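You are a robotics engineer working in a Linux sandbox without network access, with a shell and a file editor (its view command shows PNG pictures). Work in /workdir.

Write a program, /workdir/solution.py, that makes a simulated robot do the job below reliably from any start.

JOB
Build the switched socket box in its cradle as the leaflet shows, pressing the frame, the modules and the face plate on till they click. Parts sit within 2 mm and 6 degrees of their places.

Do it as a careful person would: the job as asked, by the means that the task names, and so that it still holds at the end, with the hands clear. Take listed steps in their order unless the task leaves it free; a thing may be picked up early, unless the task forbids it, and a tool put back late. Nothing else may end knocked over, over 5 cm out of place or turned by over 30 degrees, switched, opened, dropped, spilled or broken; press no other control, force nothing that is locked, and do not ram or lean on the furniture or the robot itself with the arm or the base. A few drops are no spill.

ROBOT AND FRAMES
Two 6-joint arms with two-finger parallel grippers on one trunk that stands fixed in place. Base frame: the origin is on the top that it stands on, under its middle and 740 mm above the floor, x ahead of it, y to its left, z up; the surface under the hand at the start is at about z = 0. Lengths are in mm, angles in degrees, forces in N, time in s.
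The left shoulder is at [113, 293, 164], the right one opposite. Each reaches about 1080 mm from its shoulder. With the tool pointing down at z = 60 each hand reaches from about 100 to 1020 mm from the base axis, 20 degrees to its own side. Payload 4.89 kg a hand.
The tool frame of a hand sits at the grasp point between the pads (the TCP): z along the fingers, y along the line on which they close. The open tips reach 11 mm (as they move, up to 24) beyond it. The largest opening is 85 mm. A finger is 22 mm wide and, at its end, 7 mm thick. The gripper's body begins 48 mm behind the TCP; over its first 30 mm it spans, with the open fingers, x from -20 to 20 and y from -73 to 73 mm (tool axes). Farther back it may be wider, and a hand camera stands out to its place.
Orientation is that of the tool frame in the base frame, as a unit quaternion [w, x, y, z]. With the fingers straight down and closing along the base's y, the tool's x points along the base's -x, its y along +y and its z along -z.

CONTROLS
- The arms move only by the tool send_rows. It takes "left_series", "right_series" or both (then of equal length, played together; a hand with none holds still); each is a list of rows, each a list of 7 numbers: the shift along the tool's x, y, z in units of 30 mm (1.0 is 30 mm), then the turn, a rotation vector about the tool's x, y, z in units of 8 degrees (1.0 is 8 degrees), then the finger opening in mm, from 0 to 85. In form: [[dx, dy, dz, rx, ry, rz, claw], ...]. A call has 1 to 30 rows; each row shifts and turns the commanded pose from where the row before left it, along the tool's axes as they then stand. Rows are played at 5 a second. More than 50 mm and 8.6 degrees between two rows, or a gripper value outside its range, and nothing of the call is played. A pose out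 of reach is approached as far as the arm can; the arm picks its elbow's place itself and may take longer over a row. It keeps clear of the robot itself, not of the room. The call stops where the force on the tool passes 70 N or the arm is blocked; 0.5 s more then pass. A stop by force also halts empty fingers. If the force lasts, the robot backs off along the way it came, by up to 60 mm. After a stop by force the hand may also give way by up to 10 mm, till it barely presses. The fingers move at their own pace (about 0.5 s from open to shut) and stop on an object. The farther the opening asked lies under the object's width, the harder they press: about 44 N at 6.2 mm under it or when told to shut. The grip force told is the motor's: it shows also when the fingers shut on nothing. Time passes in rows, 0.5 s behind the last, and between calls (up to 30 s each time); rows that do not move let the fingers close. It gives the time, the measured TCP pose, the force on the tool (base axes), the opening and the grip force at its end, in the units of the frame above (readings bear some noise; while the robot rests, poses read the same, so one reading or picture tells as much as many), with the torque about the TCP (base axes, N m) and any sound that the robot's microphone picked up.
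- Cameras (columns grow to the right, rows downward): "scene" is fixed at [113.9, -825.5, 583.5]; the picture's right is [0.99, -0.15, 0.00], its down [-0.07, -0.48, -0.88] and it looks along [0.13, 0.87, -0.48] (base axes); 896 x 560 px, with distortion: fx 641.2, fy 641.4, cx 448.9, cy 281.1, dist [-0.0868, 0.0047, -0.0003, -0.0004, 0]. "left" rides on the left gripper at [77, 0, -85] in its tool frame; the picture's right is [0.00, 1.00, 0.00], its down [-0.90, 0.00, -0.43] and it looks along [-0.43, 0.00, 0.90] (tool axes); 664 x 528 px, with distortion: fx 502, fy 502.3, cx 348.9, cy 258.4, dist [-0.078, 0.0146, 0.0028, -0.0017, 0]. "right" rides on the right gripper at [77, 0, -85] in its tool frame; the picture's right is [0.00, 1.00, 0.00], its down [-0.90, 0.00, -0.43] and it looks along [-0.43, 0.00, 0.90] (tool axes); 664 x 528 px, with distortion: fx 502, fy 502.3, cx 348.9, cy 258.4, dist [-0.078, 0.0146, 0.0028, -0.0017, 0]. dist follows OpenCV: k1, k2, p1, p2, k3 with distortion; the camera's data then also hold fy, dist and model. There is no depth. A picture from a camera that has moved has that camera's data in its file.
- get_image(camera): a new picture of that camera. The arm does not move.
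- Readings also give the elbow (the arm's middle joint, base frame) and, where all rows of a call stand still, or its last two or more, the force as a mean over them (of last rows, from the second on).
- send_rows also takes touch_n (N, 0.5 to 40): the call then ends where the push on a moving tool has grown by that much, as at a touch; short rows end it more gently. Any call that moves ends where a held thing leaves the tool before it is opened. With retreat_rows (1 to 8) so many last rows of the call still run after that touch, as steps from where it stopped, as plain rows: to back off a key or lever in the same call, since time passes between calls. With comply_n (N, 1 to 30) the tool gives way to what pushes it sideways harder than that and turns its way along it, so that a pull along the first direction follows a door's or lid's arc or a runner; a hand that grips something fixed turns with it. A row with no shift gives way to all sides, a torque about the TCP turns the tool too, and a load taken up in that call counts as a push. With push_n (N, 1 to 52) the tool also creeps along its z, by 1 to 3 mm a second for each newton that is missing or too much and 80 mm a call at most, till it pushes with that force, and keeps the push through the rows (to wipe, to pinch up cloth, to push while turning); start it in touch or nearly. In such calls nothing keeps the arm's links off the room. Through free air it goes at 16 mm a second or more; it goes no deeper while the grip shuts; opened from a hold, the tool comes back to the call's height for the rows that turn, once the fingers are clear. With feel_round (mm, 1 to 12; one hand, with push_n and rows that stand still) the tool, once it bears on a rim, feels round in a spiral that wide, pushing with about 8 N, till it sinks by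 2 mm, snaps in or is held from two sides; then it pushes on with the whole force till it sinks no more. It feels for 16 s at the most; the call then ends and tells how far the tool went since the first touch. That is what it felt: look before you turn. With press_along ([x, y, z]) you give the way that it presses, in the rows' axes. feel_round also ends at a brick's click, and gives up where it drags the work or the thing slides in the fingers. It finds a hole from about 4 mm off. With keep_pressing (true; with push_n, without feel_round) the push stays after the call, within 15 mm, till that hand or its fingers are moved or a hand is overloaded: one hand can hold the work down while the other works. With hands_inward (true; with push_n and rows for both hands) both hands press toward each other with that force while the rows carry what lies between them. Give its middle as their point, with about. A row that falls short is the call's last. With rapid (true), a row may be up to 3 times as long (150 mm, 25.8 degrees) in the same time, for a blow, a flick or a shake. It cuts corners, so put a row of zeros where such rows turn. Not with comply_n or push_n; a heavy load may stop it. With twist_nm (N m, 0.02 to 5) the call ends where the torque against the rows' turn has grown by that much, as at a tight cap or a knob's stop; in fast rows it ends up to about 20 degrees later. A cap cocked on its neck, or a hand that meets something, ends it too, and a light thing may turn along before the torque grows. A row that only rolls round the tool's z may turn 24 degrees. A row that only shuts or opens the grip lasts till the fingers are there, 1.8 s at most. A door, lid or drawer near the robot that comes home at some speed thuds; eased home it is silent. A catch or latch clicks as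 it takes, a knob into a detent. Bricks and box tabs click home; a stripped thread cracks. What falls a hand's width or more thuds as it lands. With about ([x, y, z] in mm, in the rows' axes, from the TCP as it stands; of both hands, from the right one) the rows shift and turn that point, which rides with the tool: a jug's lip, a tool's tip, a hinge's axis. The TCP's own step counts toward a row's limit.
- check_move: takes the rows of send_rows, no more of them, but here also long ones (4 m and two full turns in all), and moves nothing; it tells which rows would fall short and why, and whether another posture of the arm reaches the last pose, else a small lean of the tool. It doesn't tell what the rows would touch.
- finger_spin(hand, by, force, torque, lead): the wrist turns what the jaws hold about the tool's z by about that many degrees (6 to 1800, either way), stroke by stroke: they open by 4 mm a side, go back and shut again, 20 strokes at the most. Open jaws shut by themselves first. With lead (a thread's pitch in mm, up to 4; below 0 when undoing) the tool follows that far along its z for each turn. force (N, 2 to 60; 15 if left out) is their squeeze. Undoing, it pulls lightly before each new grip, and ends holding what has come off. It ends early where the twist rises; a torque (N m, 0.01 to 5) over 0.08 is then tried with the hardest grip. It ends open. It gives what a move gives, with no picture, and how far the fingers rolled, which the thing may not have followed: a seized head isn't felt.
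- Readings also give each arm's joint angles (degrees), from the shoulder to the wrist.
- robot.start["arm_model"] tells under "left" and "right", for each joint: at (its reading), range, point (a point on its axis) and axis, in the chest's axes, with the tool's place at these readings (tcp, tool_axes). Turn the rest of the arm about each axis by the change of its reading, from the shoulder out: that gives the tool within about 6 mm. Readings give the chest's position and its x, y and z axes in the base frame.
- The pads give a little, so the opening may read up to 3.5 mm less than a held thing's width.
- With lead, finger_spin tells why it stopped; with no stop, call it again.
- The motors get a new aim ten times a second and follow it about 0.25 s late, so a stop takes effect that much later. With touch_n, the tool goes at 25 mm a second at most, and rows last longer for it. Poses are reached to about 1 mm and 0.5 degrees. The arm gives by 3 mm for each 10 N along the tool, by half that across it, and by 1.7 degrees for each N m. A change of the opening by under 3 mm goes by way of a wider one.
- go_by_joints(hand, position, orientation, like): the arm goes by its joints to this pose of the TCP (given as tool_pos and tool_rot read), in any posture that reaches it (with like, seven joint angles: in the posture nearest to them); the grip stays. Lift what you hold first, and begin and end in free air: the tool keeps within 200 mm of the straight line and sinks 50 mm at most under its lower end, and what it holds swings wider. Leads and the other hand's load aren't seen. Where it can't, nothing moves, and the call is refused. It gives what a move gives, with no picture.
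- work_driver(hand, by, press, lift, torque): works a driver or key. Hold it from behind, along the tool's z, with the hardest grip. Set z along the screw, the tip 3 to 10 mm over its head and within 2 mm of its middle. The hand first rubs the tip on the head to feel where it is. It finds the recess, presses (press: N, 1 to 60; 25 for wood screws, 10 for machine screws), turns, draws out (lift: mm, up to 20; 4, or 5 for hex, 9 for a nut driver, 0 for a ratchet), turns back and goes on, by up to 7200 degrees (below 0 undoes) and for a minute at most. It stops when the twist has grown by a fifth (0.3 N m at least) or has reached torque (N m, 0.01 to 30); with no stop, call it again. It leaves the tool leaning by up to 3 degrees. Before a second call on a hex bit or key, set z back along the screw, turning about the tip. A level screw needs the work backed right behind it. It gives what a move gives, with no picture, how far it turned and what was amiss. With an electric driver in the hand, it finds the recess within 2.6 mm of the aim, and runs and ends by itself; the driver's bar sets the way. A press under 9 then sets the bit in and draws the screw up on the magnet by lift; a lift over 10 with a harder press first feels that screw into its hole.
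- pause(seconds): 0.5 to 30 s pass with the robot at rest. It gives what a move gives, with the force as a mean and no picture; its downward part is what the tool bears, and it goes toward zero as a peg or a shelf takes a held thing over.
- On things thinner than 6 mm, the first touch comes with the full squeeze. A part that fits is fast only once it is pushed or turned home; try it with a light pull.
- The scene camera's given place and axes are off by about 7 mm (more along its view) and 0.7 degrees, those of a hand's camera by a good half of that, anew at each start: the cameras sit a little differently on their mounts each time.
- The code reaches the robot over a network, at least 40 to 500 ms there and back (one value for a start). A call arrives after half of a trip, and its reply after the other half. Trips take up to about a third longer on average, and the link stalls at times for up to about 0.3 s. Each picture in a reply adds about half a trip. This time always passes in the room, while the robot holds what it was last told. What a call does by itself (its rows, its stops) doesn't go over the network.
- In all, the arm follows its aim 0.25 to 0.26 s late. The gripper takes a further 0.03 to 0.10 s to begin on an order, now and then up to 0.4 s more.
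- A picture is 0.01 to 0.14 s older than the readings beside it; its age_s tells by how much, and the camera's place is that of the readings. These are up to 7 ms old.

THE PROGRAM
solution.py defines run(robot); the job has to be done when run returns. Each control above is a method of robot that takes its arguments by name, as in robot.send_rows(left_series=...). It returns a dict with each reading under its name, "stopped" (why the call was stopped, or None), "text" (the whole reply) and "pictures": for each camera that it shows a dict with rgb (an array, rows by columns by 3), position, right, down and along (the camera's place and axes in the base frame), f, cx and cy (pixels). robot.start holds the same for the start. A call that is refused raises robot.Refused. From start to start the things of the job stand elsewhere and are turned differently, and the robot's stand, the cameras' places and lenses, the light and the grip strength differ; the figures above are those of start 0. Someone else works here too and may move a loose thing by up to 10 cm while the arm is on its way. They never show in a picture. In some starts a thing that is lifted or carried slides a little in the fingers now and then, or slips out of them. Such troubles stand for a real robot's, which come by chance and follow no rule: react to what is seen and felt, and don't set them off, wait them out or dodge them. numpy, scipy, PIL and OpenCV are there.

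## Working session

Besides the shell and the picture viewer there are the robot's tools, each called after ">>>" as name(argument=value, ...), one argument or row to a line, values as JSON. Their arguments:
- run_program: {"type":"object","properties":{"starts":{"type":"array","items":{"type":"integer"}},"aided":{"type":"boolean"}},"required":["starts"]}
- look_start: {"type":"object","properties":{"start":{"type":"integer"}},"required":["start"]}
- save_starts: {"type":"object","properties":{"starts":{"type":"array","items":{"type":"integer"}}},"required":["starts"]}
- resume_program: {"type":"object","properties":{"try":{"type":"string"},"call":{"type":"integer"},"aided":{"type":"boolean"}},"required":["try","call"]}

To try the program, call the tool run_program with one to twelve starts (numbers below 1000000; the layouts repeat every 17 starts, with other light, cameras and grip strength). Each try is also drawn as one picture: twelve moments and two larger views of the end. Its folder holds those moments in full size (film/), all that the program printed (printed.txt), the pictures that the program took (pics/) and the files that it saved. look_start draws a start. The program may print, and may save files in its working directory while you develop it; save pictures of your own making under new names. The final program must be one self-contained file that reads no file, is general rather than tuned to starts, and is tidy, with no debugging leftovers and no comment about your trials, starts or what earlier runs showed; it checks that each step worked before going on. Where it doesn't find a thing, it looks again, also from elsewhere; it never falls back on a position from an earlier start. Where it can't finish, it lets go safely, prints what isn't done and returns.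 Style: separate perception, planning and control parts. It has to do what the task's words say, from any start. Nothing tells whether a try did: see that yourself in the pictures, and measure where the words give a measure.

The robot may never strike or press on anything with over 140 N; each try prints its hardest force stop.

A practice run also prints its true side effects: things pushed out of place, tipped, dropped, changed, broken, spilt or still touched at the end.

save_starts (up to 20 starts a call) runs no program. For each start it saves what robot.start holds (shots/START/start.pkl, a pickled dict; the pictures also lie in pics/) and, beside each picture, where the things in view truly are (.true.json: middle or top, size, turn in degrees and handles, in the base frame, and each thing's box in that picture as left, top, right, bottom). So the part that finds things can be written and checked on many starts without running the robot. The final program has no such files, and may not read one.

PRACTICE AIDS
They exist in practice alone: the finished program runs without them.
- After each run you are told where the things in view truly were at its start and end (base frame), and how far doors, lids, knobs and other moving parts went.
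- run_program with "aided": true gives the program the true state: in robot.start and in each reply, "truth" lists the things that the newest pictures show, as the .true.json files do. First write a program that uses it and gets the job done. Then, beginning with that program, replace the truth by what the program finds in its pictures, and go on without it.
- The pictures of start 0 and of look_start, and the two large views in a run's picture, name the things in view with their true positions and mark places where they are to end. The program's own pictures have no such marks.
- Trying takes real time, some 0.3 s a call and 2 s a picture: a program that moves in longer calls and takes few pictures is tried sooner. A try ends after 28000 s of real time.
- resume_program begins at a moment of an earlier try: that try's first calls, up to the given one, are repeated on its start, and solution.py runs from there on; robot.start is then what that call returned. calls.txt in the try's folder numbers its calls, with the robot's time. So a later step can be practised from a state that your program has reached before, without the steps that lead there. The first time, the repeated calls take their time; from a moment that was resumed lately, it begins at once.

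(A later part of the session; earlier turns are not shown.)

```bash
cd /workdir/dev; cat src/15_parts.py; cat xflat.py; cat build.py; cat sub.py
```

```text
# ======================================================================================
# The kit. Each thing's frame lies in the middle of its underside, with z up.
# ======================================================================================

def shell_shape():
    """The back shell; its notched wall is at -y."""
    front = (-30.0, -27.6)
    half = [box((57.6, 60.0), 30.0, (0.0, 30.0)),
            slab([(36.0, 0.0), (60.0, 0.0), (60.0, 30.0), (37.5, 30.0), (36.0, 28.5)], front),
            box((20.0, 36.0), front, (0.0, 12.0)),
            box((46.6, 57.6), 12.0, (0.0, 30.0)),
            np.vstack([disc(51.0, 0.0, 2.7, (30.0, 33.0)), disc(51.0, 0.0, 1.0, (36.5,))]),
            box((18.2, 18.9), (-7.0, 11.0), (0.0, 5.3))]
    whole = [box(60.0, 30.0, (0.0, 3.1)), box(60.0, (27.6, 30.0), (0.0, 30.0)),
             slab([(-20.0, 0.0), (20.0, 0.0), (20.0, 28.5), (18.5, 30.0), (-18.5, 30.0), (-20.0, 28.5)], front),
             box(18.9, (-7.0, -6.3), (0.0, 5.3)), box(18.9, (10.3, 11.0), (0.0, 5.3))]
    return Shape(mirrored([(points, WHITE) for points in half], 0) + [(points, WHITE) for points in whole], 2.5)


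def board_shape():
    """The work board with the cradle, the empty nests and the frame's stand, in the shell's frame."""
    cradle = [(box((40.0, 70.5), (30.8, 40.5), (0.0, 8.5)), BROWN), (box((60.8, 70.5), (15.0, 40.5), (0.0, 8.5)), BROWN)]
    nests = [box((x - 14.5, x + 14.5), (-40.0, 6.0), (0.0, 5.0)) for x in (111.0, 158.0, 205.0, 252.0)]
    nests += [box((x - 16.5, x + 16.5), (-33.5, -14.5), (0.0, 5.0)) for x in (-186.0, -243.0)]
    stand = box((-241.0, -139.0), (49.0, 91.0), (0.0, 10.0))
    return Shape([(box(280.0, (-60.0, 150.0), (-BOARD_THICKNESS, 0.0)), WOOD)] + mirrored(mirrored(cradle, 0), 1)
                 + [(points, BROWN) for points in nests + [stand]], 8.0)


def terminal_shape():
    screws = [(disc(x, y, 2.15, (13.0, 15.05)), BRASS) for x in (-3.05, 3.05) for y in (-10.0, 0.0, 10.0)]
    holes = [(slab(circle(y, 6.5, 2.0), (-6.95, 6.95))[:, (1, 0, 2)], BRASS) for y in (-10.0, 0.0, 10.0)]
    return Shape([(bevelled(6.85, 16.85, (0.2, 15.0), 1.2), GREEN)] + screws + holes, 1.5)


def entry_shape():
    """Two flanges and a web between them, all tapered at the foot."""
    flange = np.vstack([box(8.8, (3.25, 4.2), (0.0, 0.1)), box(10.95, (1.85, 4.2), (2.1, 17.8))])
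    web = np.vstack([box(5.6, 0.15, (0.0, 0.1)), box(7.6, 1.85, (2.1, 17.8))])
    return Shape(mirrored([(flange, DARK)], 1) + [(web, DARK)], 1.2)


def frame_shape():
    def rail(inner, outer, length):
        return np.vstack([box((inner, outer), length, (0.0, 5.6)), box((inner + 1.2, outer), length, (5.6, 6.8))])

    ends = mirrored([(rail(42.5, 56.55, 26.5), GREY)], 0)
    sides = mirrored([(rail(17.4, 26.5, 56.55)[:, (1, 0, 2)], GREY)], 1)
    bars = [(np.vstack([box((x - 1.5, x + 1.5), 20.0, (0.0, 5.6)), box((x - 0.4, x + 0.4), 20.0, (6.7, 6.8))]), GREY)
            for x in (-22.0, 0.0, 22.0)]
    return Shape(ends + sides + bars, 2.5)


def module_shape(face):
    return Shape([(bevelled(10.6, 19.95, (17.9, 27.1), 1.2), WHITE), (box(8.5, 17.2, (0.2, 17.9)), DARK)] + face, 1.5)


def plate_shape():
    def rim(inner, outer, length):
        return [np.vstack([box((inner, outer), length, (13.0, 14.1)), box((inner, outer - 0.9), length - 0.9, (14.1, 15.0))]),
                box((outer - 2.55, outer), length, (0.0, 14.1))]

    ends = [(points, WHITE) for points in rim(44.5, 59.95, 30.0)]
    sides = [(points[:, (1, 0, 2)], WHITE) for points in rim(20.65, 30.0, 59.95)]
    return Shape(mirrored(ends, 0) + mirrored(sides, 1), 2.5)


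@dataclass(eq=False)
class Kind:
    """A kind of part. It looks the same after a half turn about z and is fitted with the fingers closing along its y."""
    name: str
    shape: Shape
    grip_zone: np.ndarray = None    # the box on whose sides the pads bear
    grip_depth: float = 0.0         # how far the finger tips go below the top of that box
    lead_in: float = 0.0            # the height over its seat at which the part meets the box
    entered: float = 0.0            # below this height over its seat it has found its way in
    press_opening: float = 0.0      # the opening at which the finger tips can press on it
    snaps: bool = False
    upright_bonus: float = 0.03

    @property
    def long(self):
        """Whether it is a flat part that the fingers cannot span from end to end."""
        return self.shape.half[0] > 35.0

    @cached_property
    def end_rails(self):
        return [Shape([solid for solid in self.shape.solids if (sign * solid[0][:, 0]).min() > 35.0], 1.5) for sign in (1.0, -1.0)]

    def propped(self, axis, degrees):
        """The pose in which the part stands on an edge, turned about one of its axes, with its middle over the origin."""
        turned = turn(axis, degrees) @ shift(*-self.shape.middle)
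        return shift(z=-apply(turned, self.shape.corners)[:, 2].min()) @ turned

    @cached_property
    def rests(self):
        """The poses in which the part lies still on a level surface, with its middle over the origin."""
        hull, poses = ConvexHull(self.shape.corners), []
        for plane in hull.equations:
            corners = self.shape.corners[np.abs(self.shape.corners @ plane[:3] + plane[3]) < 0.2]
            lying = swing(plane[:3], -UP) if plane[2] < 0.999 else turn("x", 180.0)
            lying = shift(*-apply(lying, self.shape.middle)[:2], -plane[3]) @ lying
            steady = ConvexHull(apply(lying, corners)[:, :2]).equations[:, 2].max() < -0.28 * apply(lying, self.shape.middle)[2]
            if steady and not any(np.allclose(np.abs(other[2, :3]), np.abs(lying[2, :3]), atol=0.2)
                                  and abs(other[2, 2] - lying[2, 2]) < 0.5 for other in poses):
                poses.append(lying)
        return sorted(poses, key=lambda lying: -lying[2, 2])

    @cached_property
    def ways_to_lie(self):
        """The rests, with those on a side both ways round."""
        return self.rests + [rest @ turn("z", 180.0) for rest in self.rests if abs(rest[2, 2]) < 0.99]


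BOARD_THICKNESS = 9.0
LOW_FIXTURES = 21.0
BOARD = board_shape()
LEAFLET = Shape([(slab([(-2.0, 0.0), (193.0, 0.0), (160.0, 266.0), (150.0, 268.0), (-2.0, 3.0)], (-213.0, 213.0)), UNKNOWN)])
ROCKER = [(bevelled(7.9, 15.5, (26.0, 29.9), 1.2), RED)]
SLOTS = mirrored([(box(4.0, (5.3, 7.6), (26.0, 27.15)), DARK), (disc(0.0, 9.35, 2.8, (26.0, 27.15)), DARK)], 1)
MODULE_CAP = box(10.6, 20.0, (18.0, 27.0))

SHELL = Kind("back shell", shell_shape())
TERMINAL = Kind("terminal block", terminal_shape(), box(7.0, 17.0, (0.0, 15.0)), 8.5, 2.2, 1.1, upright_bonus=0.1)
ENTRY = Kind("cord entry", entry_shape(), box(11.0, 4.4, (0.0, 18.0)), 9.0, 18.0, 4.0, upright_bonus=0.05)
FRAME = Kind("frame", frame_shape(), box(56.5, 26.5, (0.0, 7.0)), 5.0, 6.5, 2.2, 39.0, True, upright_bonus=0.1)
SWITCH = Kind("switch", module_shape(ROCKER), MODULE_CAP, 6.8, 18.0, 13.5, 14.0, True)
OUTLET = Kind("outlet", module_shape(SLOTS), MODULE_CAP, 6.8, 18.0, 13.5, 22.0, True)
PLATE = Kind("face plate", plate_shape(), box(60.0, 30.0, (0.0, 15.0)), 10.0, 8.0, 2.2, 44.0, True)
MODULES = (SWITCH, OUTLET)

# The leaflet's steps in their order: each part with its seat in the shell's frame.
LEAFLET_STEPS = [(TERMINAL, shift(0.0, 2.0, 3.3) @ turn("z", 90.0)),
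                 (ENTRY, shift(-28.0, -28.8, 12.0)), (ENTRY, shift(28.0, -28.8, 12.0)),
                 (FRAME, shift(0.0, 0.0, 30.0)),
                 (SWITCH, shift(-11.0, 0.0, 19.0)), (SWITCH, shift(11.0, 0.0, 19.0)),
                 (OUTLET, shift(-33.0, 0.0, 19.0)), (OUTLET, shift(33.0, 0.0, 19.0)),
                 (PLATE, shift(0.0, 0.0, 30.0))]


def on_board(placed):
    """The pose made level and set on the board's top."""
    return shift(*placed[:2, 3], BOARD_THICKNESS) @ turn("z", heading(placed[:3, 0]))


@lru_cache(maxsize=None)
def box_shape(steps):
    """The shell with the parts of these steps in it."""
    parts = [(apply(seat, points), material) for kind, seat in (LEAFLET_STEPS[step] for step in steps)
             for points, material in kind.shape.solids]
    return Shape(SHELL.shape.solids + parts, 3.0)


# ---- practice experiment: turns the flat parts face down and lets them go over the box's edge to exercise the recovery
_ins, _dropped, _fetch, _flipped, _rolls = Hands.insert, [], Job.fetch, set(), rolls
SETBACKS_PER_STEP = 9
def _fetch2(self, step):
    global rolls
    kind = LEAFLET_STEPS[step][0]
    if step in (3, 8) and step not in _flipped:
        part = self.locate(kind)
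        _flipped.add(step)
        rolls = lambda k, placed: [(1, k.propped('y', t)) for t in (115.0, -115.0)] if placed[2, 2] > 0.9 else _rolls(k, placed)
        try:
            grasp = self.pick(part, lambda arm: rolling_grasps(self.hands.space(arm), self.bench, part))
            _log('FLIP', step, grasp is not None)
            if grasp is not None: self.hands.lay_down(grasp.rest)
        finally: rolls = _rolls
    return _fetch(self, step)
Job.fetch = _fetch2
def _insert(self, step):
    rng = np.random.default_rng(int(abs(self.bench.shell[0, 3]) * 1000) + step + 10 * len(_dropped))
    if step in (3, 8) and _dropped.count(step) < (1 if step == 3 else 2):
        _dropped.append(step)
        kind = LEAFLET_STEPS[step][0]
        for _ in range(10):
            off = np.r_[rng.choice([-1, 1]) * rng.uniform(*((27, 40) if step == 3 else (15, 32))), rng.uniform(-25, 25), kind.lead_in + rng.uniform(14, 30)]
            goal = shift(*off) @ turned_in_place(self.over_seat(step, 0.0), turn('z', rng.uniform(-20, 20)))
            if self.travel(goal): break
        _log('DROP', step, off)
        self.arm.set_claw(self.hold.width + 14); self.arm.set_claw(self.hold.width - SQUEEZE)
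        self.check_hold()
    return _ins(self, step)
Hands.insert = _insert
import glob,sys,os
d=os.path.dirname(os.path.abspath(__file__))
s=''.join(open(f).read() for f in sorted(glob.glob(d+'/src/*.py')))
if 'clean' not in sys.argv: s+=open(d+'/debug.py').read()
for a in sys.argv[1:]:
    if a.endswith('.py'): s+=open(d+'/'+a).read()
open(d+'/../solution.py','w').write(s); compile(s,'solution.py','exec'); print(len(s.splitlines()),'lines')
def sub(f,a,b):
    f='/workdir/dev/src/'+f if not f.startswith('/') else f
    import glob; f=glob.glob(f+'*')[0]
    s=open(f).read(); assert s.count(a)==1,(f,a,s.count(a)); open(f,'w').write(s.replace(a,b))
def between(f,a,b,new):
    import glob; f=glob.glob('/workdir/dev/src/'+f+'*')[0]
    s=open(f).read(); assert s.count(a)==1,(f,a,s.count(a)); i=s.index(a); j=s.index(b,i+len(a)) if b else len(s)
    open(f,'w').write(s[:i]+new+s[j:])
```

```bash
cd /workdir/dev; cat debug.py; echo ------; cat fake.py; echo ------; cat ev1.py; echo ------; cat two.sh; echo -----; cat t9.py; ls ../runs | tr '\n' ' ' | cut -c1-3000
```

```text
# ---- development logging
import pickle, time, traceback, copy
_S = dict(clock=0.0, calls=0, depth=0, truth=[], views=[], t0=time.time(), fits=[], meas=[])
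_NAME = {'green terminal block': TERMINAL, 'black cord entry': ENTRY, 'grey mounting frame': FRAME, 'red switch module': SWITCH, 'outlet module': OUTLET, 'face plate': PLATE}
def _log(*a):
    np.set_printoptions(precision=1, suppress=True, linewidth=200)
    with open('log.txt', 'a') as f: print('%4d %5.0f' % (_S['calls'], _S['clock']), ' ' * _S['depth'], *a, file=f)
def _fmt(x):
    if isinstance(x, Sighting): return '<%s %s t%.0f c%.2f e%.2f s%.1f%s>' % (x.kind.name, x.middle.round(), x.tilt, x.colours, x.edges, x.share, ' I' * x.inspected)
    if isinstance(x, Kind): return x.name
    if isinstance(x, Grasp): return 'G(w%.0f g%.0f a%.0f %s%s)' % (x.width, x.gape, x.aside, x.pose[:3, 3].round(), '' if x.rest is None else ' rest%s' % x.rest[2, :3].round())
    if isinstance(x, View): return 'V%d' % x.number
    if isinstance(x, np.ndarray) and x.shape == (4, 4): return 'P%s z%s h%.1f' % (x[:3, 3].round(1), x[:3, 2].round(1), heading(x[:3, 0]))
    if isinstance(x, (list, tuple)): return '[' + ' '.join(map(_fmt, x[:7])) + ']'
    if isinstance(x, (float, np.floating)): return '%.1f' % x
    return str(x)[:60] if not callable(x) else ''
def _true(kind, middle):
    ts = [t for t in _S['truth'] if t['name'] in _NAME]
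    if not ts: return ''
    t = min(ts, key=lambda t: np.linalg.norm(middle - t['centre']))
    return 'TRUE %s err%s yaw%.0f tilt%.0f' % ('' if _NAME[t['name']] is kind else t['name'] + '!!', (middle - t['centre']).round(1), t['yaw'], t['tilt'])
class _Robot:
    def __init__(self, robot): self.r, self.start, self.Refused = robot, robot.start, robot.Refused
    def __getattr__(self, name):
        def call(**k):
            _S['calls'] += 1
            o = getattr(self.r, name)(**k)
            _S['clock'] = o.get('clock', _S['clock'])
            if name == 'get_image' and 'truth' in o: _S['truth'] = o['truth']
            heard = [l for l in o['text'].splitlines() if l.startswith('heard')]
            if name == 'send_rows' and (o['stopped'] or heard):
                side = 'left' if 'left_series' in k else 'right'
                _log('   !', str(o['stopped'])[:90], heard, o[side + '_tool_pos'], o[side + '_contact_force'], o[side + '_opening'])
            if name == 'check_move' and 'fall short' in o['text']: _log('   check:', o['text'][:200].replace('\n', ' '))
            return o
        return call
def _wrap(cls, name, after=None, quiet=False):
    f = getattr(cls, name)
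    def g(self, *a, **k):
        if not quiet: _log(name, *map(_fmt, a))
        _S['depth'] += 1; _S['fits'].clear(); _S['meas'].clear()
        try: r = f(self, *a, **k)
        finally: _S['depth'] -= 1
        if after: after(self, r, *a)
        return r
    setattr(cls, name, g)
_look = Arm.look
def _look2(self):
    v = _look(self); v.number = _S['calls']; b = _S['job'].bench; h = _S['job'].hands.hold
    with open('views.pkl', 'ab') as f:
        pickle.dump(dict(n=v.number, side=self.side, tool=self.tool, mount=self.mount, opening=self.opening, truth=_S['truth'], focal=v.focal, centre=v.centre, dist=v.distortion,
                         shell=b.shell, board=b.board, leaflet=b.leaflet, done=set(b.done), loose=[(p.kind.name, p.pose, p.colours, p.edges, p.share, p.distance, p.inspected) for p in b.loose],
                         hold=h and (h.kind.name, h.pose, h.width, h.seen)), f)
    return v
Arm.look = _look2
_fit, _meas = fit_edges, measure
def fit_edges(*a):
    r = _fit(*a); _S['fits'].append(r[1]); return r
def measure(*a):
    r = _meas(*a); _S['meas'].append(r); return r
def _hold_after(b, r, view, hold):
    placed = view.tool @ hold.pose; was = _S.get('hold'); _S['hold'] = hold.pose
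    _log('  hold', _fmt(view), 'q%.2f/%.2f' % (_S['fits'][0], max(_S['fits'][1:])), 'in tool', apply(hold.pose, hold.kind.shape.middle), 'pitch%.1f' % np.degrees(np.arcsin(hold.pose[0, 2])),
         'h%.1f' % heading(placed[:3, 0]), _true(hold.kind, apply(placed, hold.kind.shape.middle)))
_wrap(Bench, 'track_hold', _hold_after, True)
_wrap(Bench, 'track_shell', lambda b, r, view, *a: _log('  shell', _fmt(view), 'q' + '/'.join('%.2f' % q for q in _S['fits']), _fmt(b.shell)), True)
_wrap(Bench, 'track_part', lambda b, r, view, part: _log('  part', _fmt(view), r, _fmt(_S['meas'][-1:]), 'h%.1f' % heading(part.pose[:3, 0]), _true(part.kind, part.middle)), True)
_wrap(Bench, 'state_of', lambda b, r, views, step: _log('  state', step, _fmt(views), ['SEATED', 'ENTERED', 'ASTRAY'][r[0]], *[_fmt(s) for s in _S['meas'][:1] + [max(_S['meas'], key=lambda s: s.merit)]], untwist(inverse(b.seat(step)) @ r[1].pose), _true(r[1].kind, r[1].middle)), True)
_wrap(Bench, 'examine', lambda b, r, views, part: _log('  examined', _fmt(views), *[_fmt(p) + 'h%.1f ' % heading(p.pose[:3, 0]) + _true(p.kind, p.middle) for p in b.loose if np.linalg.norm(p.middle - part.middle) < 40]), True)
_wrap(Job, 'get_bearings', lambda j, r: (_log('  leaflet', _fmt(j.bench.leaflet), 'board', _fmt(j.bench.board)), [_log('   ', _fmt(p)) for p in j.bench.loose]))
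_wrap(Job, 'calibrate', lambda j, r, c: _log('  cal', _fmt(r), _fmt(j.bench.shell), _fmt(j.hands.arm.mount), np.round(np.array(_S['fits'][-12:]) * 100)))
for _n in ('fetch', 'inspect', 'change_over', 'secure', 'check_inner_parts'): _wrap(Job, _n)
_wrap(Job, 'seek', lambda j, r, *a: _log('  sought', _fmt(r)), True)
_wrap(Hands, 'pick', lambda h, r, *a: _log('  picked', r, h.arm.side, h.arm.opening))
_wrap(Hands, 'insert', lambda h, r, *a: _log('  inserted', r))
_wrap(Hands, 'press', lambda h, r, *a: _log('  pressed', r))
_wrap(Hands, 'line_up', lambda h, r, step, height: _log('  lined', untwist(inverse(h.bench.seat(step)) @ h.arm.tool @ h.hold.pose)), True)
_wrap(Hands, 'let_go')
_wrap(Arm, 'feel_for_opening')
_wrap(Arm, 'go_back')
_wrap(Hands, 'lay_down')
_wrap(Hands, 'slide', lambda h, r, part, path: _log('  slid', r, len(path), apply(inverse(h.bench.shell), part.middle), 'h%.0f' % heading(part.pose[:3, 0])))
_wrap(Hands, 'withdraw')
_wrap(Hands, 'travel', lambda h, r, goal, *a: r or _log('  no way', _fmt(goal)), True)
_settle, _go = Arm.settle, Arm.go
def _settle2(self, goal, *a, **k):
    _S['trail'] = [untwist(inverse(goal) @ self.tool)]
    r = _settle(self, goal, *a, **k)
    with open('settle.txt', 'a') as f: print(_S['calls'], a, ' | '.join(' '.join('%.2f' % x for x in v) for v in _S.pop('trail')), file=f)
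    return r
def _go2(self, goal, **k):
    r = _go(self, goal, **k); _S.get('trail', []).append(untwist(inverse(goal) @ self.tool)); return r
Arm.settle, Arm.go = _settle2, _go2
_init, _proceed, _run = Job.__init__, Job.proceed, run
def _init2(self, robot): _init(self, robot); _S['job'] = self
def _proceed2(self):
    try: _proceed(self)
    except Exception as e:
        _log('SETBACK', repr(e)[:200]); raise
Job.__init__, Job.proceed = _init2, _proceed2
def run(robot):
    try: _run(_Robot(robot))
    except Exception:
        _log(traceback.format_exc()); print(traceback.format_exc()[-700:])
    _log('END cpu %.0f real %.0f' % (time.process_time(), time.time() - _S['t0']))
------
from rv import *
import json
class Fake:
    """kinematics only"""
    class Refused(Exception): pass
    def __init__(s,start):
        s.start=pickle.load(open('/workdir/shots/%d/start.pkl'%start,'rb')); s.calls=0; s.rows=0
        s.state={k:v for k,v in s.start.items() if k!='pictures'}
        s.kin={k:Kinematics(s.start['arm_model'][k],np.array(s.start['chest position'])) for k in ('left','right')}
        s.tool={}
        for k in s.kin:
            w,x,y,z=s.start[k+'_tool_rot']; s.tool[k]=pose(Rotation.from_quat((x,y,z,w)).as_matrix(),s.start[k+'_tool_pos'])
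    def send_rows(s,**kw):
        s.calls+=1
        for k in s.kin:
            for r in kw.get(k+'_series',[]):
                s.rows+=1
                s.tool[k]=s.tool[k]@twist(np.r_[np.array(r[:3])*30,np.array(r[3:6])*8]); s.state[k+'_opening']=r[6]
            x,y,z,w=Rotation.from_matrix(s.tool[k][:3,:3]).as_quat(); s.state[k+'_tool_rot']=[w,x,y,z]; s.state[k+'_tool_pos']=s.tool[k][:3,3]
            j=s.kin[k].joints(s.tool[k])
            if j is not None: s.state[k+'_joint angles']=np.insert(j,2,0)
        return dict(s.state,stopped=None,text='')
    def check_move(s,**kw): return dict(text='ok')
    def get_image(s,camera): return dict(pictures=s.start['pictures'])
def truth(start):
    T={}
    for f in glob.glob('/workdir/shots/%d/pics/*.true.json'%start):
        d=json.load(open(f))
        for t in (d if isinstance(d,list) else d.get('things',d.get('truth'))):
            L=T.setdefault(t['name'],[])
            if not any(np.linalg.norm(np.subtract(u['centre'],t['centre']))<3 for u in L): L.append(t)
    return T
def setup(start):
    r=Fake(start); j=Job(r); T=truth(start); b=j.bench; j.hands.draw_in()
    c=T['socket back shell'][0]['centre'] if 'socket back shell' in T else np.round((np.array(T['grey mounting frame'][0]['centre'])-(25,190,0)-(230,-125,0))/50)*50+(185,-125,0); b.shell=shift(c[0],c[1],9)@turn('z',-90); b.board_turn=np.eye(4); b.located=True
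    t=T.get('socket leaflet',[dict(centre=np.array(c)+(330,0,0),yaw=-90)])[0]; b.leaflet=shift(*t['centre'][:2],0)@turn('z',t['yaw']+90)@shift(-97)
    b.loose=[Sighting(NAME[n],truepose(t),.9,.9,1,200,True) for n in NAME for t in T.get(n,[])]
    return r,j,T
def restore(run,n):
    R=loadrun(run); x=R[n]; start=int(run.split('start')[1])%17
    r=Fake(start); j=Job(r); h=j.hands
    if h.arm.side!=x['side']: h.arm,h.other=h.other,h.arm
    for a,t in ((h.arm,x['tool']),(h.other,h.other.kinematics.forward(PARKED)[0])):
        r.tool[a.side]=t; a.read(r.send_rows()); a.aim=a.tool; a.mount=x['mount']; a.calibrated=True
    b=bench_of(x); j.bench.__dict__.update({k:getattr(b,k) for k in ('shell','board_turn','leaflet','done','loose','located')})
    return r,j,R
------
# replays the examinations of logged runs:  ev1.py RUNPREFIX [odd|false|all] [part k/n]
from rv import *
import re
def cases(prefix):
    for d in sorted(glob.glob('/workdir/runs/%s*'%prefix)):
        run=os.path.basename(d); spot=None; seen=[]
        if not os.path.exists(d+'/views.pkl'): continue
        R=loadrun(run)
        for l in open(d+'/log.txt'):
            m=re.search(r'inspect <(.*?) \[(.*?)\]',l)
            if m: spot=np.array(m.group(2).split(),float)
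            m=re.search(r'examined \[(V.*?)\]',l)
            if m:
                ns=[int(n[1:]) for n in m.group(1).split()]
                ts=[t for n in ns for t in R[n]['truth'] if t['name'] in NAME and np.linalg.norm(np.subtract(t['centre'],spot))<30]
                t=min(ts,key=lambda t:np.linalg.norm(np.subtract(t['centre'],spot)),default=None)
                if sum(np.linalg.norm(spot-s)<10 for s in seen)<2: yield run,[R[n] for n in ns],spot,t
                seen.append(spot)
if __name__=='__main__':
    mode=sys.argv[2]; k,n=map(int,sys.argv[3].split('/'))
    cs=[c for c in cases(sys.argv[1]) if mode=='all' or (c[3] is None)==(mode=='false') and (mode=='false' or (c[3]['tilt']>10)==(mode=='odd'))]
    for run,xs,spot,t in cs[k::n]:
        b=bench_of(xs[-1]); b.loose=[p for p in b.loose if np.linalg.norm(p.middle-spot)>25 and p.edges>.45]
        vs=[view(x) for x in xs]
        s=scrutinise([Evidence(v,b.full_scene()) for v in vs],spot,b.kinds_left())
        bad=s is not None and s.edges>CLEAR_EDGES and s.colours>.1 if t is None else s is None or s.kind is not NAME[t['name']] or abs(s.tilt-t['tilt'])>8 or np.linalg.norm(s.middle-t['centre'])>2.5 or s.edges<CLEAR_EDGES
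        print('BAD' if bad else 'ok ',run,[x['n'] for x in xs],spot,t and (t['name'][-8:],t['tilt']),s and '%s t%.0f c%.2f e%.2f'%(s.kind.name,s.tilt,s.colours,s.edges),'' if not(t and s) else (s.middle-t['centre']).round(1),flush=True)
------
#!/bin/bash
python3 "$@" 0/2 > /tmp/o0 2>&1 & python3 "$@" 1/2 > /tmp/o1 2>&1; wait; cat /tmp/o0 /tmp/o1 | sort -k2
-----
from fake import *
k,n=map(int,sys.argv[-1].split('/'))
cs=[(229,471,474),(229,492,495),(229,588,591),(233,479,482),(233,485,488),(233,509,512),(223,520,523),(223,541,544)]
for s,i,jn in cs[k::n]:
    r,j,R=restore('024_start%d'%s,jn); b=j.bench; h=j.hands; vs=[view(R[i]),view(R[jn])]; step=len(b.done); K=LEAFLET_STEPS[step][0]
    t=[t for x in R.values() if x['n']<=jn+30 for t in x['truth'] if NAME.get(t['name']) is K and x['n']>=i-8][0]; b.loose=[]
    t0=time.time()
    p=scrutinise([Evidence(v,b.scene()) for v in vs],np.array(t['centre']),b.kinds_left()); b.note(p); out=['%.0fs'%(time.time()-t0)]
    for arm in (h.arm,h.other):
        t0=time.time(); sp=h.space(arm)
        g=list(itertools.islice(rolling_grasps(sp,b,p),3))
        out.append('roll %d %.0fs'%(len(g),time.time()-t0))
        for x in g[:1]: out.append('w%.1f g%.0f %s z%s rest%s'%(x.width,x.gape,x.pose[:3,3].round(),(p.pose@x.pose)[:3,2].round(2),x.rest[2,:3].round(1)))
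    print('x',s,i,p.kind.name,apply(inverse(b.shell),p.middle).round(),(p.middle-t['centre']).round(),'t%.0f/%.0f c%.2f e%.2f'%(p.tilt,t['tilt'],p.colours,p.edges),*out,flush=True)
002_start0 003_start0 004_start5 005_start5 006_start5 007_start17 007_start27 008_start27 009_start18 009_start21 009_start23 009_start26 009_start28 009_start29 009_start32 009_start33 009_start44 010_start5 011_start2 011_start5 012_start2 013_start102 013_start103 013_start104 013_start105 013_start106 013_start107 013_start108 013_start111 013_start112 013_start113 013_start117 013_start118 014_start113 015_start113 016_start10 016_start6 017_start103 017_start106 017_start108 017_start109 017_start110 017_start112 017_start113 017_start114 017_start115 017_start116 017_start119 017_start122 018_start136 018_start137 018_start138 018_start139 018_start141 018_start143 018_start144 018_start145 018_start149 018_start150 018_start151 018_start152 019_start139 020_start139 021_start136 021_start137 021_start138 021_start139 021_start141 021_start143 021_start144 021_start145 021_start149 021_start150 021_start151 021_start152 022_start105 022_start112 022_start116 022_start204 022_start205 022_start206 022_start209 022_start210 022_start213 022_start214 022_start219 022_start220 023_start223 023_start224 023_start226 023_start228 023_start229 023_start233 023_start234 023_start235 023_start237 023_start240 024_start223 024_start224 024_start226 024_start228 024_start229 024_start233 024_start235 024_start237 025_start1003 025_start1004 025_start1005 025_start1006 025_start1007 025_start1008 025_start1009 025_start1010 025_start1011 025_start1012 025_start1013 025_start1014 026_start1003 026_start1006 026_start1013 026_start1014 026_start301 026_start302 026_start303 026_start304 026_start305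 026_start306 026_start316 026_start333 027_start401 027_start402 027_start403 027_start404 027_start405 027_start406 027_start407 027_start408 028_start1015 028_start1016 
```

```bash
cd /workdir/dev; cat src/20_view.py; cat src/30_kin.py
```

```text
# ======================================================================================
# Perception: pictures and edges
# ======================================================================================

LOOKS = np.array([[75, 108, 88], [150, 122, 80], [110, 76, 48], [205, 205, 205], [125, 130, 140],
                  [40, 40, 42], [185, 48, 42], [45, 112, 55], [150, 105, 45], [60, 60, 60]], float)


def stated_pose(picture):
    left, _, right = np.linalg.svd(np.array([picture["right"], picture["down"], picture["along"]]).T)
    return pose(left @ right, picture["position"])


@lru_cache(maxsize=None)
def finger_shape(opening):
    """What hides the scene from a hand's own camera, in the tool frame."""
    tip, inner = tip_depth(opening), opening / 2
    pad = box(11.3, (inner - 0.2, inner + 7.0), (tip - 39.0, tip + 0.3))
    bracket = box(12.0, (inner + 2.0, inner + 15.0), (tip - 45.0, tip - 4.0))
    links = np.vstack([box(20.0, (inner - 3.0, inner + 26.0), (tip - 60.0, tip - 33.0)), box(20.0, (10.0, 50.0 + 0.35 * opening), (-70.0, -45.0))])
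    return Shape(mirrored([(pad, UNKNOWN), (bracket, UNKNOWN), (links, UNKNOWN)], 1))


class View:
    """A picture from a hand's camera, with the place from which it was taken."""

    def __init__(self, picture, tool, mount, opening):
        self.rgb = cv2.GaussianBlur(picture["rgb"][..., :3].astype(np.float32), (0, 0), 0.7)
        self.size = np.array(self.rgb.shape[1::-1])
        self.focal = np.array([picture["f"], picture.get("fy", picture["f"])])
        self.centre = np.array([picture["cx"], picture["cy"]])
        self.distortion = np.array(picture.get("dist", np.zeros(5)), float)
        self.tool, self.pose = tool, tool @ mount
        self.fingers = (finger_shape(round(opening)), tool)
        self.fits = None

    @property
    def origin(self):
        return self.pose[:3, 3]

    def pixels(self, local):
        """The pixels of points given in the camera's frame."""
        depth = np.maximum(local[..., 2], 1.0)
        x, y = np.clip(local[..., 0] / depth, -1.5, 1.5), np.clip(local[..., 1] / depth, -1.5, 1.5)
        k1, k2, p1, p2, k3 = self.distortion
        square = x * x + y * y
        gain = 1.0 + square * (k1 + square * (k2 + square * k3))
        bent = [x * gain + 2 * p1 * x * y + p2 * (square + 2 * x * x), y * gain + p1 * (square + 2 * y * y) + 2 * p2 * x * y]
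        return np.stack(bent, axis=-1) * self.focal + self.centre

    def project(self, points):
        return self.pixels(apply(inverse(self.pose), points))

    def rays(self, pixels):
        matrix = np.array([[self.focal[0], 0.0, self.centre[0]], [0.0, self.focal[1], self.centre[1]], [0.0, 0.0, 1.0]])
        flat = cv2.undistortPoints(np.asarray(pixels, float).reshape(-1, 1, 2), matrix, self.distortion).reshape(-1, 2)
        return unit(np.c_[flat, np.ones(len(flat))]) @ self.pose[:3, :3].T

    def on_level(self, pixels, height):
        """Where the rays of pixels come down to a height."""
        rays = self.rays(pixels)
        return self.origin + rays * (height - self.origin[2]) / np.minimum(rays[:, 2:], -0.05)

    def inside(self, pixels, border=3.0):
        return np.all((pixels > border) & (pixels < self.size - 1 - border), axis=-1)

    def colours(self, pixels):
        pixels = pixels.astype(np.float32)
        return cv2.remap(self.rgb, pixels[..., 0], pixels[..., 1], cv2.INTER_LINEAR, borderMode=cv2.BORDER_REPLICATE)


class Contour:
    """The edges of a shape that should show in a view, and where they are found in it."""

    def __init__(self, view, shape, placed, scene):
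        self.view = view
        points, directions = shape.edges
        world = apply(placed, points)
        pixels = view.project(world)
        tangents = unit(view.project(apply(placed, points + 0.1 * directions)) - pixels)
        normals = tangents[:, ::-1] * (-1.0, 1.0)
        shown = np.flatnonzero(view.inside(pixels))
        expected = np.zeros((len(shown), 3))
        if len(shown):
            ranges = np.linalg.norm(world[shown] - view.origin, axis=1)
            everything = [(shape, placed), view.fingers, *scene]
            sides = [cast(everything, view.origin, view.rays(pixels[shown] + side * normals[shown])) for side in (-1.2, 1.2)]
            distances, materials, faces, owners = (np.array(column) for column in zip(*sides))
            offsets = np.minimum(distances, 5000.0) - ranges
            own = ((owners == 0) & (np.abs(offsets) < 2.5)).any(axis=0) & (offsets > -2.5).all(axis=0)
            shades = (0.75 + 0.25 * faces[..., 2]) * np.where((offsets > 3.0) & (owners == 0), 0.8, 1.0)
            looks = LOOKS[materials] * shades[..., None]
            expected = looks[1] - looks[0]
            distinct = np.linalg.norm(expected, axis=1) > 0.12 * np.linalg.norm(looks, axis=2).max(axis=0)
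            kept = own & distinct & (materials != UNKNOWN).all(axis=0)
            shown, expected = shown[kept], expected[kept]
        self.points, self.normals, self.expected = points[shown], normals[shown], unit(expected)
        self.found, self.weights = pixels[shown], np.zeros(len(shown))

    def search(self, placed, reach):
        """Looks across each edge, so many pixels far, for the best change of colour."""
        if not len(self.points):
            return
        pixels = self.view.project(apply(placed, self.points))
        steps = np.arange(-reach - 1.5, reach + 1.6, 0.5)
        lines = pixels[:, None] + self.normals[:, None] * steps[:, None]
        along = self.normals[:, None, ::-1] * (-1.0, 1.0)
        profiles = sum(self.view.colours(lines + side * along) for side in (-1.5, 0.0, 1.5)) / 3
        changes, steps = profiles[:, 2:] - profiles[:, :-2], steps[1:-1]
        strength = np.linalg.norm(changes, axis=2)
        agreement = 0.6 + 0.4 * (unit(changes) * self.expected[:, None]).sum(axis=2)
        peaks = np.zeros_like(strength)
        peaks[:, 1:-1] = (strength[:, 1:-1] >= strength[:, :-2]) & (strength[:, 1:-1] > strength[:, 2:])
        merits = peaks * np.sqrt(strength) * agreement * np.exp(-0.5 * (steps / reach) ** 2)
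        rows, best = np.arange(len(pixels)), np.clip(merits.argmax(axis=1), 1, len(steps) - 2)
        before, peak, after = (strength[rows, best + i] for i in (-1, 0, 1))
        offsets = steps[best] + 0.25 * np.clip((before - after) / np.minimum(before - 2 * peak + after, -1e-6), -1.0, 1.0)
        brightness = profiles[rows, best + 1].mean(axis=1)
        self.found = pixels + self.normals * offsets[:, None]
        self.weights = peaks[rows, best] * agreement[rows, best] * np.clip((peak - 1.0) / (3.0 + 0.07 * brightness), 0.0, 1.0)

    def misses(self, to_camera):
        """How many pixels each edge lies off what was found, with the shape at a pose in the camera's frame."""
        return ((self.view.pixels(apply(to_camera, self.points)) - self.found) * self.normals).sum(axis=1)


def solve(misses, weights, start, priors, tolerance, rounds=3):
    """Robust least squares: the values for which the weighted misses (pixels) and the priors (sigmas) are smallest."""
    values = np.array(start, float)
    for _ in range(rounds):
        errors, pulls = misses(values), priors(values)
        nudged = values + 0.01 * np.eye(len(values))
        slopes = np.array([misses(other) - errors for other in nudged]).T / 0.01
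        prior_slopes = np.array([priors(other) - pulls for other in nudged]).T / 0.01
        step = np.zeros(len(values))
        for _ in range(4):
            trust = weights / (1.0 + ((errors + slopes @ step) / tolerance) ** 2) ** 2 / (2.0 * tolerance) ** 2
            information = slopes.T @ (slopes * trust[:, None]) + prior_slopes.T @ prior_slopes
            step = -np.linalg.solve(information, slopes.T @ (trust * errors) + prior_slopes.T @ pulls)
        values += step
    return values


def fit_edges(views, shape, placed, scene, prior, sigmas, reaches=(6.0, 4.0, 2.5, 1.5), frame=None):
    """The pose at which a shape's edges match the views. The prior's sigmas hold along the axes of the given frame."""
    pivot = pose(None if frame is None else frame[:3, :3], apply(prior, shape.middle))
    local = inverse(pivot) @ prior
    values = untwist(inverse(pivot) @ placed @ inverse(local))
    for reach in reaches:
        contours = [Contour(view, shape, placed, scene) for view in views]
        for contour in contours:
            contour.search(placed, reach)
        cameras = [inverse(view.pose) @ pivot for view in views]

        def misses(vector):
            moved = twist(vector) @ local
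            return np.concatenate([contour.misses(camera @ moved) for contour, camera in zip(contours, cameras)])

        weights = np.concatenate([contour.weights for contour in contours])
        values = solve(misses, weights, values, lambda vector: vector / sigmas, reach / 2.0, 2)
        placed = pivot @ twist(values) @ local
    return placed, float((weights * (np.abs(misses(values)) < 1.0)).sum() / max(len(weights), 20))


def calibrate(views, shape, poses, scene, mount):
    """The camera's true pose in the tool frame and the pose of a shape on the board, from its pose as each view shows it."""
    placed, values = on_board(poses[0]), np.zeros(12)
    sigmas = np.array([5.0, 5.0, 5.0, 0.25, 0.25, 0.2, 20.0, 20.0, 0.05, 0.03, 0.03, 10.0])
    for tolerance in (30.0, 8.0, 2.0, 1.0, 0.7):
        contours = [Contour(view, shape, seen, scene) for view, seen in zip(views, poses)]
        for contour, seen in zip(contours, poses):
            contour.search(seen, 2.0)

        def misses(vector):
            camera, moved = mount @ twist(vector[:6]), placed @ twist(vector[6:])
            return np.concatenate([contour.misses(inverse(contour.view.tool @ camera) @ moved) for contour in contours])

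        weights = np.concatenate([contour.weights for contour in contours])
        values = solve(misses, weights, values, lambda vector: vector / sigmas, tolerance)
    return mount @ twist(values[:6]), placed @ twist(values[6:]), float((weights * (np.abs(misses(values)) < 1.0)).mean())


# ======================================================================================
# Planning: the arms' reach and clearance
# ======================================================================================

TRAVEL_HEIGHT = 44.0
BETWEEN_ARMS = 16.0


def tip_depth(opening):
    """How far the finger tips reach beyond the tool's grasp point."""
    return float(np.interp(opening, (0, 10, 20, 30, 40, 50, 60, 70, 85), (24.1, 24.3, 24.0, 23.4, 22.4, 20.9, 18.8, 16.1, 10.5)))


def beads(capsules, spacing=30.0):
    """Spheres (x, y, z, radius) strung along capsules (start, end, radius)."""
    rows = []
    for start, end, radius in capsules:
        start, end = np.asarray(start, float), np.asarray(end, float)
        shares = np.linspace(0.0, 1.0, int(np.linalg.norm(end - start) / spacing) + 2)[:, None]
        rows.append(np.c_[start + shares * (end - start), np.full(len(shares), radius)])
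    return np.vstack(rows)


def sphere_gap(first, second):
    return float((cdist(first[:, :3], second[:, :3]) - first[:, 3:] - second[:, 3]).min())


def carried(frame, spheres):
    return np.c_[apply(frame, spheres[:, :3]), spheres[:, 3]]


def lowest(frame, spheres):
    return (apply(frame, spheres[:, :3])[:, 2] - spheres[:, 3]).min()


@lru_cache(maxsize=64)
def finger_spheres(opening):
    """The two fingers in the tool frame."""
    rows = []
    for x, rise in itertools.product((-8.0, -4.0, 0.0, 4.0, 8.0), (3.0, 7.0, 11.0, 16.0, 22.0, 28.0, 34.0)):
        rows.append((x, 3.2, rise, 3.2))
    for x, rise in itertools.product((-4.0, 0.0, 4.0), (8.5, 13.0, 17.5, 22.0, 26.5, 31.0)):
        rows.append((x, 9.4 if rise < 25.0 else 11.0, rise, 4.0))
    for x in (-10.0, 0.0, 10.0):
        rows += [(x, 11.0, 44.0, 10.0), (x, 22.0, 54.0, 10.0)]
    finger = np.array(rows)
    finger[:, 1] += opening / 2
    finger[:, 2] = tip_depth(opening) - finger[:, 2]
    return np.vstack([finger, finger * (1, -1, 1, 1)])


HAND_SPHERES = beads([((0, -54, -62), (0, 54, -62), 21.0), ((0, 0, -95), (0, 0, -140), 42.0),
                      ((77, -6, -96), (77, 6, -96), 24.0), ((40, 0, -125), (85, 0, -108), 20.0),
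                      ((-55, 0, -110), (-55, 0, -125), 25.0)], 15.0)


def hand_spheres(tool, opening):
    return carried(tool, np.vstack([finger_spheres(opening), HAND_SPHERES]))


class Kinematics:
    """One six-joint arm with the elbow up and the wrist over the tool, worked out as if it were the right one."""

    LIMITS = np.array([[-165.0, 165.0], [-70.0, 100.0], [12.0, 155.0], [-60.0, 265.0], [25.0, 155.0], [-170.0, 170.0]])

    def __init__(self, model, chest):
        self.mirror = np.diag([1.0, -np.sign(model["point"][0][1]), 1.0, 1.0])
        points = apply(self.mirror, np.array(model["point"]) + chest)
        tcp = apply(self.mirror, np.array(model["tcp"]) + chest)
        self.base = points[0]
        across = unit(points[1] - self.base)
        self.shoulder_offset, self.elbow_offset, self.wrist_offset = ((points[i] - self.base) @ across for i in (1, 3, 6))
        self.upper_arm = np.linalg.norm(np.cross(points[3] - points[1], across))
        self.forearm = np.linalg.norm(points[4] - points[3])
        fingers = unit(tcp - points[6])
        self.wrist = np.linalg.norm(np.cross(points[6] - points[5], fingers))
        self.hand = (tcp - points[5]) @ fingers
        self.foot = apply(self.mirror, self.base)
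        side, inner = self.shoulder_offset, self.elbow_offset
        links = [((0, 0, 0, -self.base[2]), (0, 0, 0, 0), 78.0, 7),
                 ((0, 0, 0, 0), (0, 0, side + 15, 0), 68.0, 6),
                 ((0, 0, side, 0), (1, 0, side, 0), 52.0, 13),
                 ((1, 0, side + 15, 0), (1, 0, inner, 0), 62.0, 6),
                 ((1, 0, inner, 0), (2, 0, inner, 0), 44.0, 13),
                 ((2, 0, inner - 20, 0), (2, 0, self.wrist_offset, 0), 45.0, 6),
                 ((3, -self.wrist - 20, 0, 0), (3, 0, 0, 0), 45.0, 5),
                 ((3, 0, 0, 20), (3, 0, 0, -100), 45.0, 5)]
        ends = np.array([end for link in links for end in link[:2]], float)
        self.link_frames, self.link_ends = ends[:, 0].astype(int), np.c_[ends[:, 1:], np.ones(len(ends))]
        self.link_index = np.repeat(np.arange(len(links)), [link[3] for link in links])
        self.link_radii = np.array([link[2] for link in links])[self.link_index]
        shares = np.concatenate([np.linspace(0.0, 1.0, link[3]) for link in links])[:, None]
        picks = np.eye(len(ends))
        self.link_weights = (1.0 - shares) * picks[2 * self.link_index] + shares * picks[2 * self.link_index + 1]

    def joints(self, tool):
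        """The joint angles that reach a pose, or None."""
        tool = self.mirror @ tool @ self.mirror
        centre = tool[:3, 3] - self.hand * tool[:3, 2] - self.base
        radius = np.hypot(*centre[:2])
        if radius < self.wrist_offset + 20.0:
            return None
        pan = heading(centre) - np.degrees(np.arcsin(self.wrist_offset / radius))
        local = turn("z", -pan)[:3, :3]
        axes, centre = local @ tool[:3, :3], local @ centre
        link = unit(np.cross(axes[:, 2], (0.0, 1.0, 0.0)))
        out, _, high = centre - self.wrist * link
        cosine = (out ** 2 + high ** 2 - self.upper_arm ** 2 - self.forearm ** 2) / (2 * self.upper_arm * self.forearm)
        if abs(cosine) > 1.0:
            return None
        elbow = np.arccos(cosine)
        lift = np.arctan2(out, high) - np.arctan2(self.forearm * np.sin(elbow), self.upper_arm + self.forearm * cosine)
        pitch = np.arctan2(-link[2], link[0])
        angles = np.r_[pan, np.degrees([lift, elbow, lift + elbow - pitch, np.arccos(axes[1, 2]),
                                        np.arctan2(link @ axes[:, 1], -link @ axes[:, 0])])]
        inside = np.all(angles >= self.LIMITS[:, 0]) and np.all(angles <= self.LIMITS[:, 1])
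        return angles if inside else None

    def forward(self, angles):
        """The tool's pose and spheres along the links at these joint angles."""
        pan, lift, elbow, wrist, tilt, roll = angles
        base = shift(*self.base) @ turn("z", pan)
        upper = base @ turn("y", lift) @ shift(z=self.upper_arm)
        fore = upper @ turn("y", elbow) @ shift(z=self.forearm)
        centre = fore @ turn("y", -wrist) @ shift(self.wrist, self.wrist_offset) @ turn("x", 90.0 - tilt)
        tool = centre @ turn("z", -roll) @ TOOL_DOWN @ shift(z=self.hand)
        frames = self.mirror @ np.array([base, upper, fore, centre])
        ends = np.einsum("nij,nj->ni", frames[self.link_frames], self.link_ends)[:, :3]
        return self.mirror @ tool @ self.mirror, np.c_[self.link_weights @ ends, self.link_radii]


@dataclass
class Block:
    """A box that the hands must keep out of."""
    pose: np.ndarray
    half: np.ndarray
    owner: object = None


def blocks_of(shape, placed, owner=None):
    spans = [(points.min(axis=0), points.max(axis=0)) for points, _ in shape.solids]
    return [Block(placed @ shift(*(low + high) / 2), (high - low) / 2, owner) for low, high in spans]


def bench_blocks(bench):
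    """The obstacles on the bench. What lies behind the leaflet, or far out before it is found, counts as a wall."""
    if bench.leaflet is None:
        return [Block(shift(1100.0), np.array([500.0, 2000.0, 2000.0])), Block(shift(880.0), np.array([500.0, 2000.0, 270.0]))]
    blocks = [Block(shift(apply(bench.leaflet, (190.0, 0.0, 0.0))[0] + 500.0), np.array([500.0, 2000.0, 2000.0])),
              Block(bench.leaflet @ turn("y", 29.0) @ shift(56.0, 0.0, 152.0), np.array([60.0, 218.0, 160.0]))]
    for shape, placed in ((BOARD, bench.board), (bench.box, bench.shell)):
        blocks += [] if placed is None else blocks_of(shape, placed)
    for step in bench.begun - bench.done:
        kind = LEAFLET_STEPS[step][0]
        blocks.append(Block(bench.seat(step) @ shift(*kind.shape.middle), kind.shape.half + kind.lead_in * UP))
    parts = [part for part in bench.loose if part.edges > CLEAR_EDGES or not bench.on_box(part)]
    return blocks + [block for part in parts for block in blocks_of(part.kind.shape, part.pose, part)]


class Space:
    """What one arm has to keep clear of: the table, blocks on it, the trunk and the other arm."""

    def __init__(self, kinematics, blocks, robot_spheres, leeway=0.0):
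        self.kinematics, self.blocks, self.robot_spheres, self.leeway = kinematics, blocks, robot_spheres, leeway
        self.frames = np.array([inverse(block.pose) for block in blocks]).reshape(-1, 4, 4)
        self.halves = np.array([block.half for block in blocks]).reshape(-1, 3)

    def without(self, owner):
        return Space(self.kinematics, [block for block in self.blocks if block.owner is not owner], self.robot_spheres)

    def eased(self):
        """The same space with hardly a margin to the robot itself."""
        return Space(self.kinematics, self.blocks, self.robot_spheres, BETWEEN_ARMS)

    def room(self, spheres):
        """The least distance of spheres from the table and the blocks, up to 40 mm."""
        least = min((spheres[:, 2] - spheres[:, 3]).min(), 40.0)
        middle = spheres[:, :3].mean(axis=0)
        extent = (np.linalg.norm(spheres[:, :3] - middle, axis=1) + spheres[:, 3]).max()
        near = (np.abs(self.frames[:, :3, :3] @ middle + self.frames[:, :3, 3]) - self.halves).max(axis=1) < extent + 40.0
        if near.any():
            local = spheres[:, :3] @ self.frames[near, :3, :3].transpose(0, 2, 1) + self.frames[near, None, :3, 3]
            outside = np.abs(local) - self.halves[near, None]
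            distances = np.linalg.norm(np.maximum(outside, 0.0), axis=2) + np.minimum(outside.max(axis=2), 0.0)
            least = min(least, (distances - spheres[:, 3]).min())
        return float(least)

    def finger_room(self, tool, opening):
        return self.room(carried(tool, finger_spheres(opening)))

    def arm_room(self, tool, opening):
        """The least distance of the hand's body and the wrist from the bench, and of the arm from the robot; below 0 if out of reach."""
        angles = self.kinematics.joints(tool)
        if angles is None:
            return -100.0
        links, index = self.kinematics.forward(angles)[1], self.kinematics.link_index
        body = np.vstack([carried(tool, HAND_SPHERES), links[index >= 5]])
        hand = np.vstack([body, carried(tool, finger_spheres(opening)[::3])])
        to_robot = min(sphere_gap(np.vstack([hand, links[index >= 2]]), self.robot_spheres), sphere_gap(hand, links[index < 3]) - BETWEEN_ARMS)
        return min(self.room(body), to_robot + self.leeway)

    def allows(self, tool, opening, load=None, margin=6.0):
        """Whether the arm, the fingers and a load (spheres in the tool frame) keep a margin at a pose."""
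        if self.arm_room(tool, opening) < min(margin, 6.0) or self.finger_room(tool, opening) < margin:
            return False
        return load is None or self.room(carried(tool, load)) >= margin


def subdivide(waypoints, step, angle):
    """The poses after the first, with more put in so that none lies farther than a step from the last."""
    path = []
    for start, end in zip(waypoints, waypoints[1:]):
        distance, turning = gap(start, end)
        count = int(np.ceil(max(distance / step, turning / angle) - 1e-6))
        path += [blend(start, end, (i + 1) / count) for i in range(count)]
    return path


def crossing(kinematics, start, end, around):
    """Poses from start to end, straight or around the arm's foot, turning the way that the joints allow."""
    first, last = kinematics.joints(start), kinematics.joints(end)
    if first is None or last is None:
        return None
    count = int(np.ceil(max(gap(start, end)[0] / 40.0, np.abs(last - first).max() / 7.0, 1.0)))
    ends = [tool[:3, 3] - kinematics.foot for tool in (start, end)]
    path = []
    for share in np.linspace(0.0, 1.0, count + 1):
        offset = ends[0] + share * (ends[1] - ends[0])
        if around:
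            radius = np.interp(share, (0, 1), [np.hypot(*point[:2]) for point in ends])
            bearing = np.radians(np.interp(share, (0, 1), [heading(point) for point in ends]))
            offset[:2] = radius * np.cos(bearing), radius * np.sin(bearing)
        path.append(pose(kinematics.forward(first + share * (last - first))[0][:3, :3], kinematics.foot + offset))
    return path


def drawn_in(kinematics, tool):
    """The pose at the same height and bearing, close to the arm's foot, with the fingers straight down."""
    offset = (tool[:3, 3] - kinematics.foot) * (1.0, 1.0, 0.0)
    upright = turned_in_place(tool, swing(tool[:3, 2], -UP))
    return shift(*(unit(offset) * 330.0 - offset)) @ upright


def routes(space, start, goal, opening, load=None, margin=8.0):
    """Free ways from start to goal, the lowest first: up, across and down."""
    kinematics = space.kinematics

    def free(path):
        stages = subdivide(path, 12.0 if min(tool[2, 3] for tool in path) < 140.0 else 30.0, 8.0)
        middle = [tool for tool in stages if min(gap(tool, start)[0], gap(tool, goal)[0]) > 14.0]
        return all(space.allows(tool, opening, load, margin) for i in (3, 1, 2, 0) for tool in middle[i::4])

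    hanging = hand_spheres(np.eye(4), opening) if load is None else np.vstack([hand_spheres(np.eye(4), opening), load])
    low = max(min(start[2, 3], goal[2, 3]), *(tool[2, 3] - lowest(tool, hanging) + TRAVEL_HEIGHT + margin for tool in (start, goal)))
    for inward, rise, around in itertools.product((False, True), (0.0, 20.0, 45.0, 90.0, 150.0, 230.0), (False, True)):
        lifted = [shift(z=max(low + rise - tool[2, 3], 0.0)) @ tool for tool in (start, goal)]
        ends = [drawn_in(kinematics, tool) for tool in lifted] if inward else lifted
        across = crossing(kinematics, *ends, around)
        if across is not None and min(lowest(tool, hanging) for tool in across) > TRAVEL_HEIGHT:
            stretches = [across, [start, lifted[0], ends[0]], [ends[1], lifted[1], goal]]
            if all(free(stretch) for stretch in stretches):
                yield stretches[1] + across + stretches[2]


def viewpoint(target, distance, yaw, lean, mount):
    """The tool pose whose camera looks at a point, leaning from straight down toward the heading yaw."""
    camera = turn("z", yaw) @ turn("y", angle_between(mount[:3, 2], UP) - lean) @ TOOL_DOWN @ mount
    return pose(camera[:3, :3], np.asarray(target) - distance * camera[:3, 2]) @ inverse(mount)


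def in_sight(scene, origin, points, slack):
    """How many of the points, or what lies within a slack before them, can be seen from an origin."""
    return (cast(scene, origin, unit(points - origin))[0] > np.linalg.norm(points - origin, axis=1) - slack).sum()


def viewpoints(space, scene, target, distance, leans, mount, near, yaws):
    """Free tool poses that show a spot as well as from above, by the order of the leans and then by the wrist's way from a pose."""
    here, points = space.kinematics.joints(near), target + box(5.0, 5.0, 0.0)
    from_above = in_sight(scene, target + 80.0 * UP, points, 1.0)
    for lean in leans:
        tools = [viewpoint(target, distance, yaw, lean, mount) for yaw in yaws]
        angles = [space.kinematics.joints(tool) for tool in tools]
        ways = [np.inf if end is None else np.abs(end - (end if here is None else here)).sum() for end in angles]
        for tool in (tools[i] for i in np.argsort(ways)):
            origin = (tool @ mount)[:3, 3]
            if space.allows(tool, 85.0, margin=9.0) and in_sight(scene, origin, points, 45.0) and in_sight(scene, origin, points, 1.0) >= from_above:
                yield tool
```

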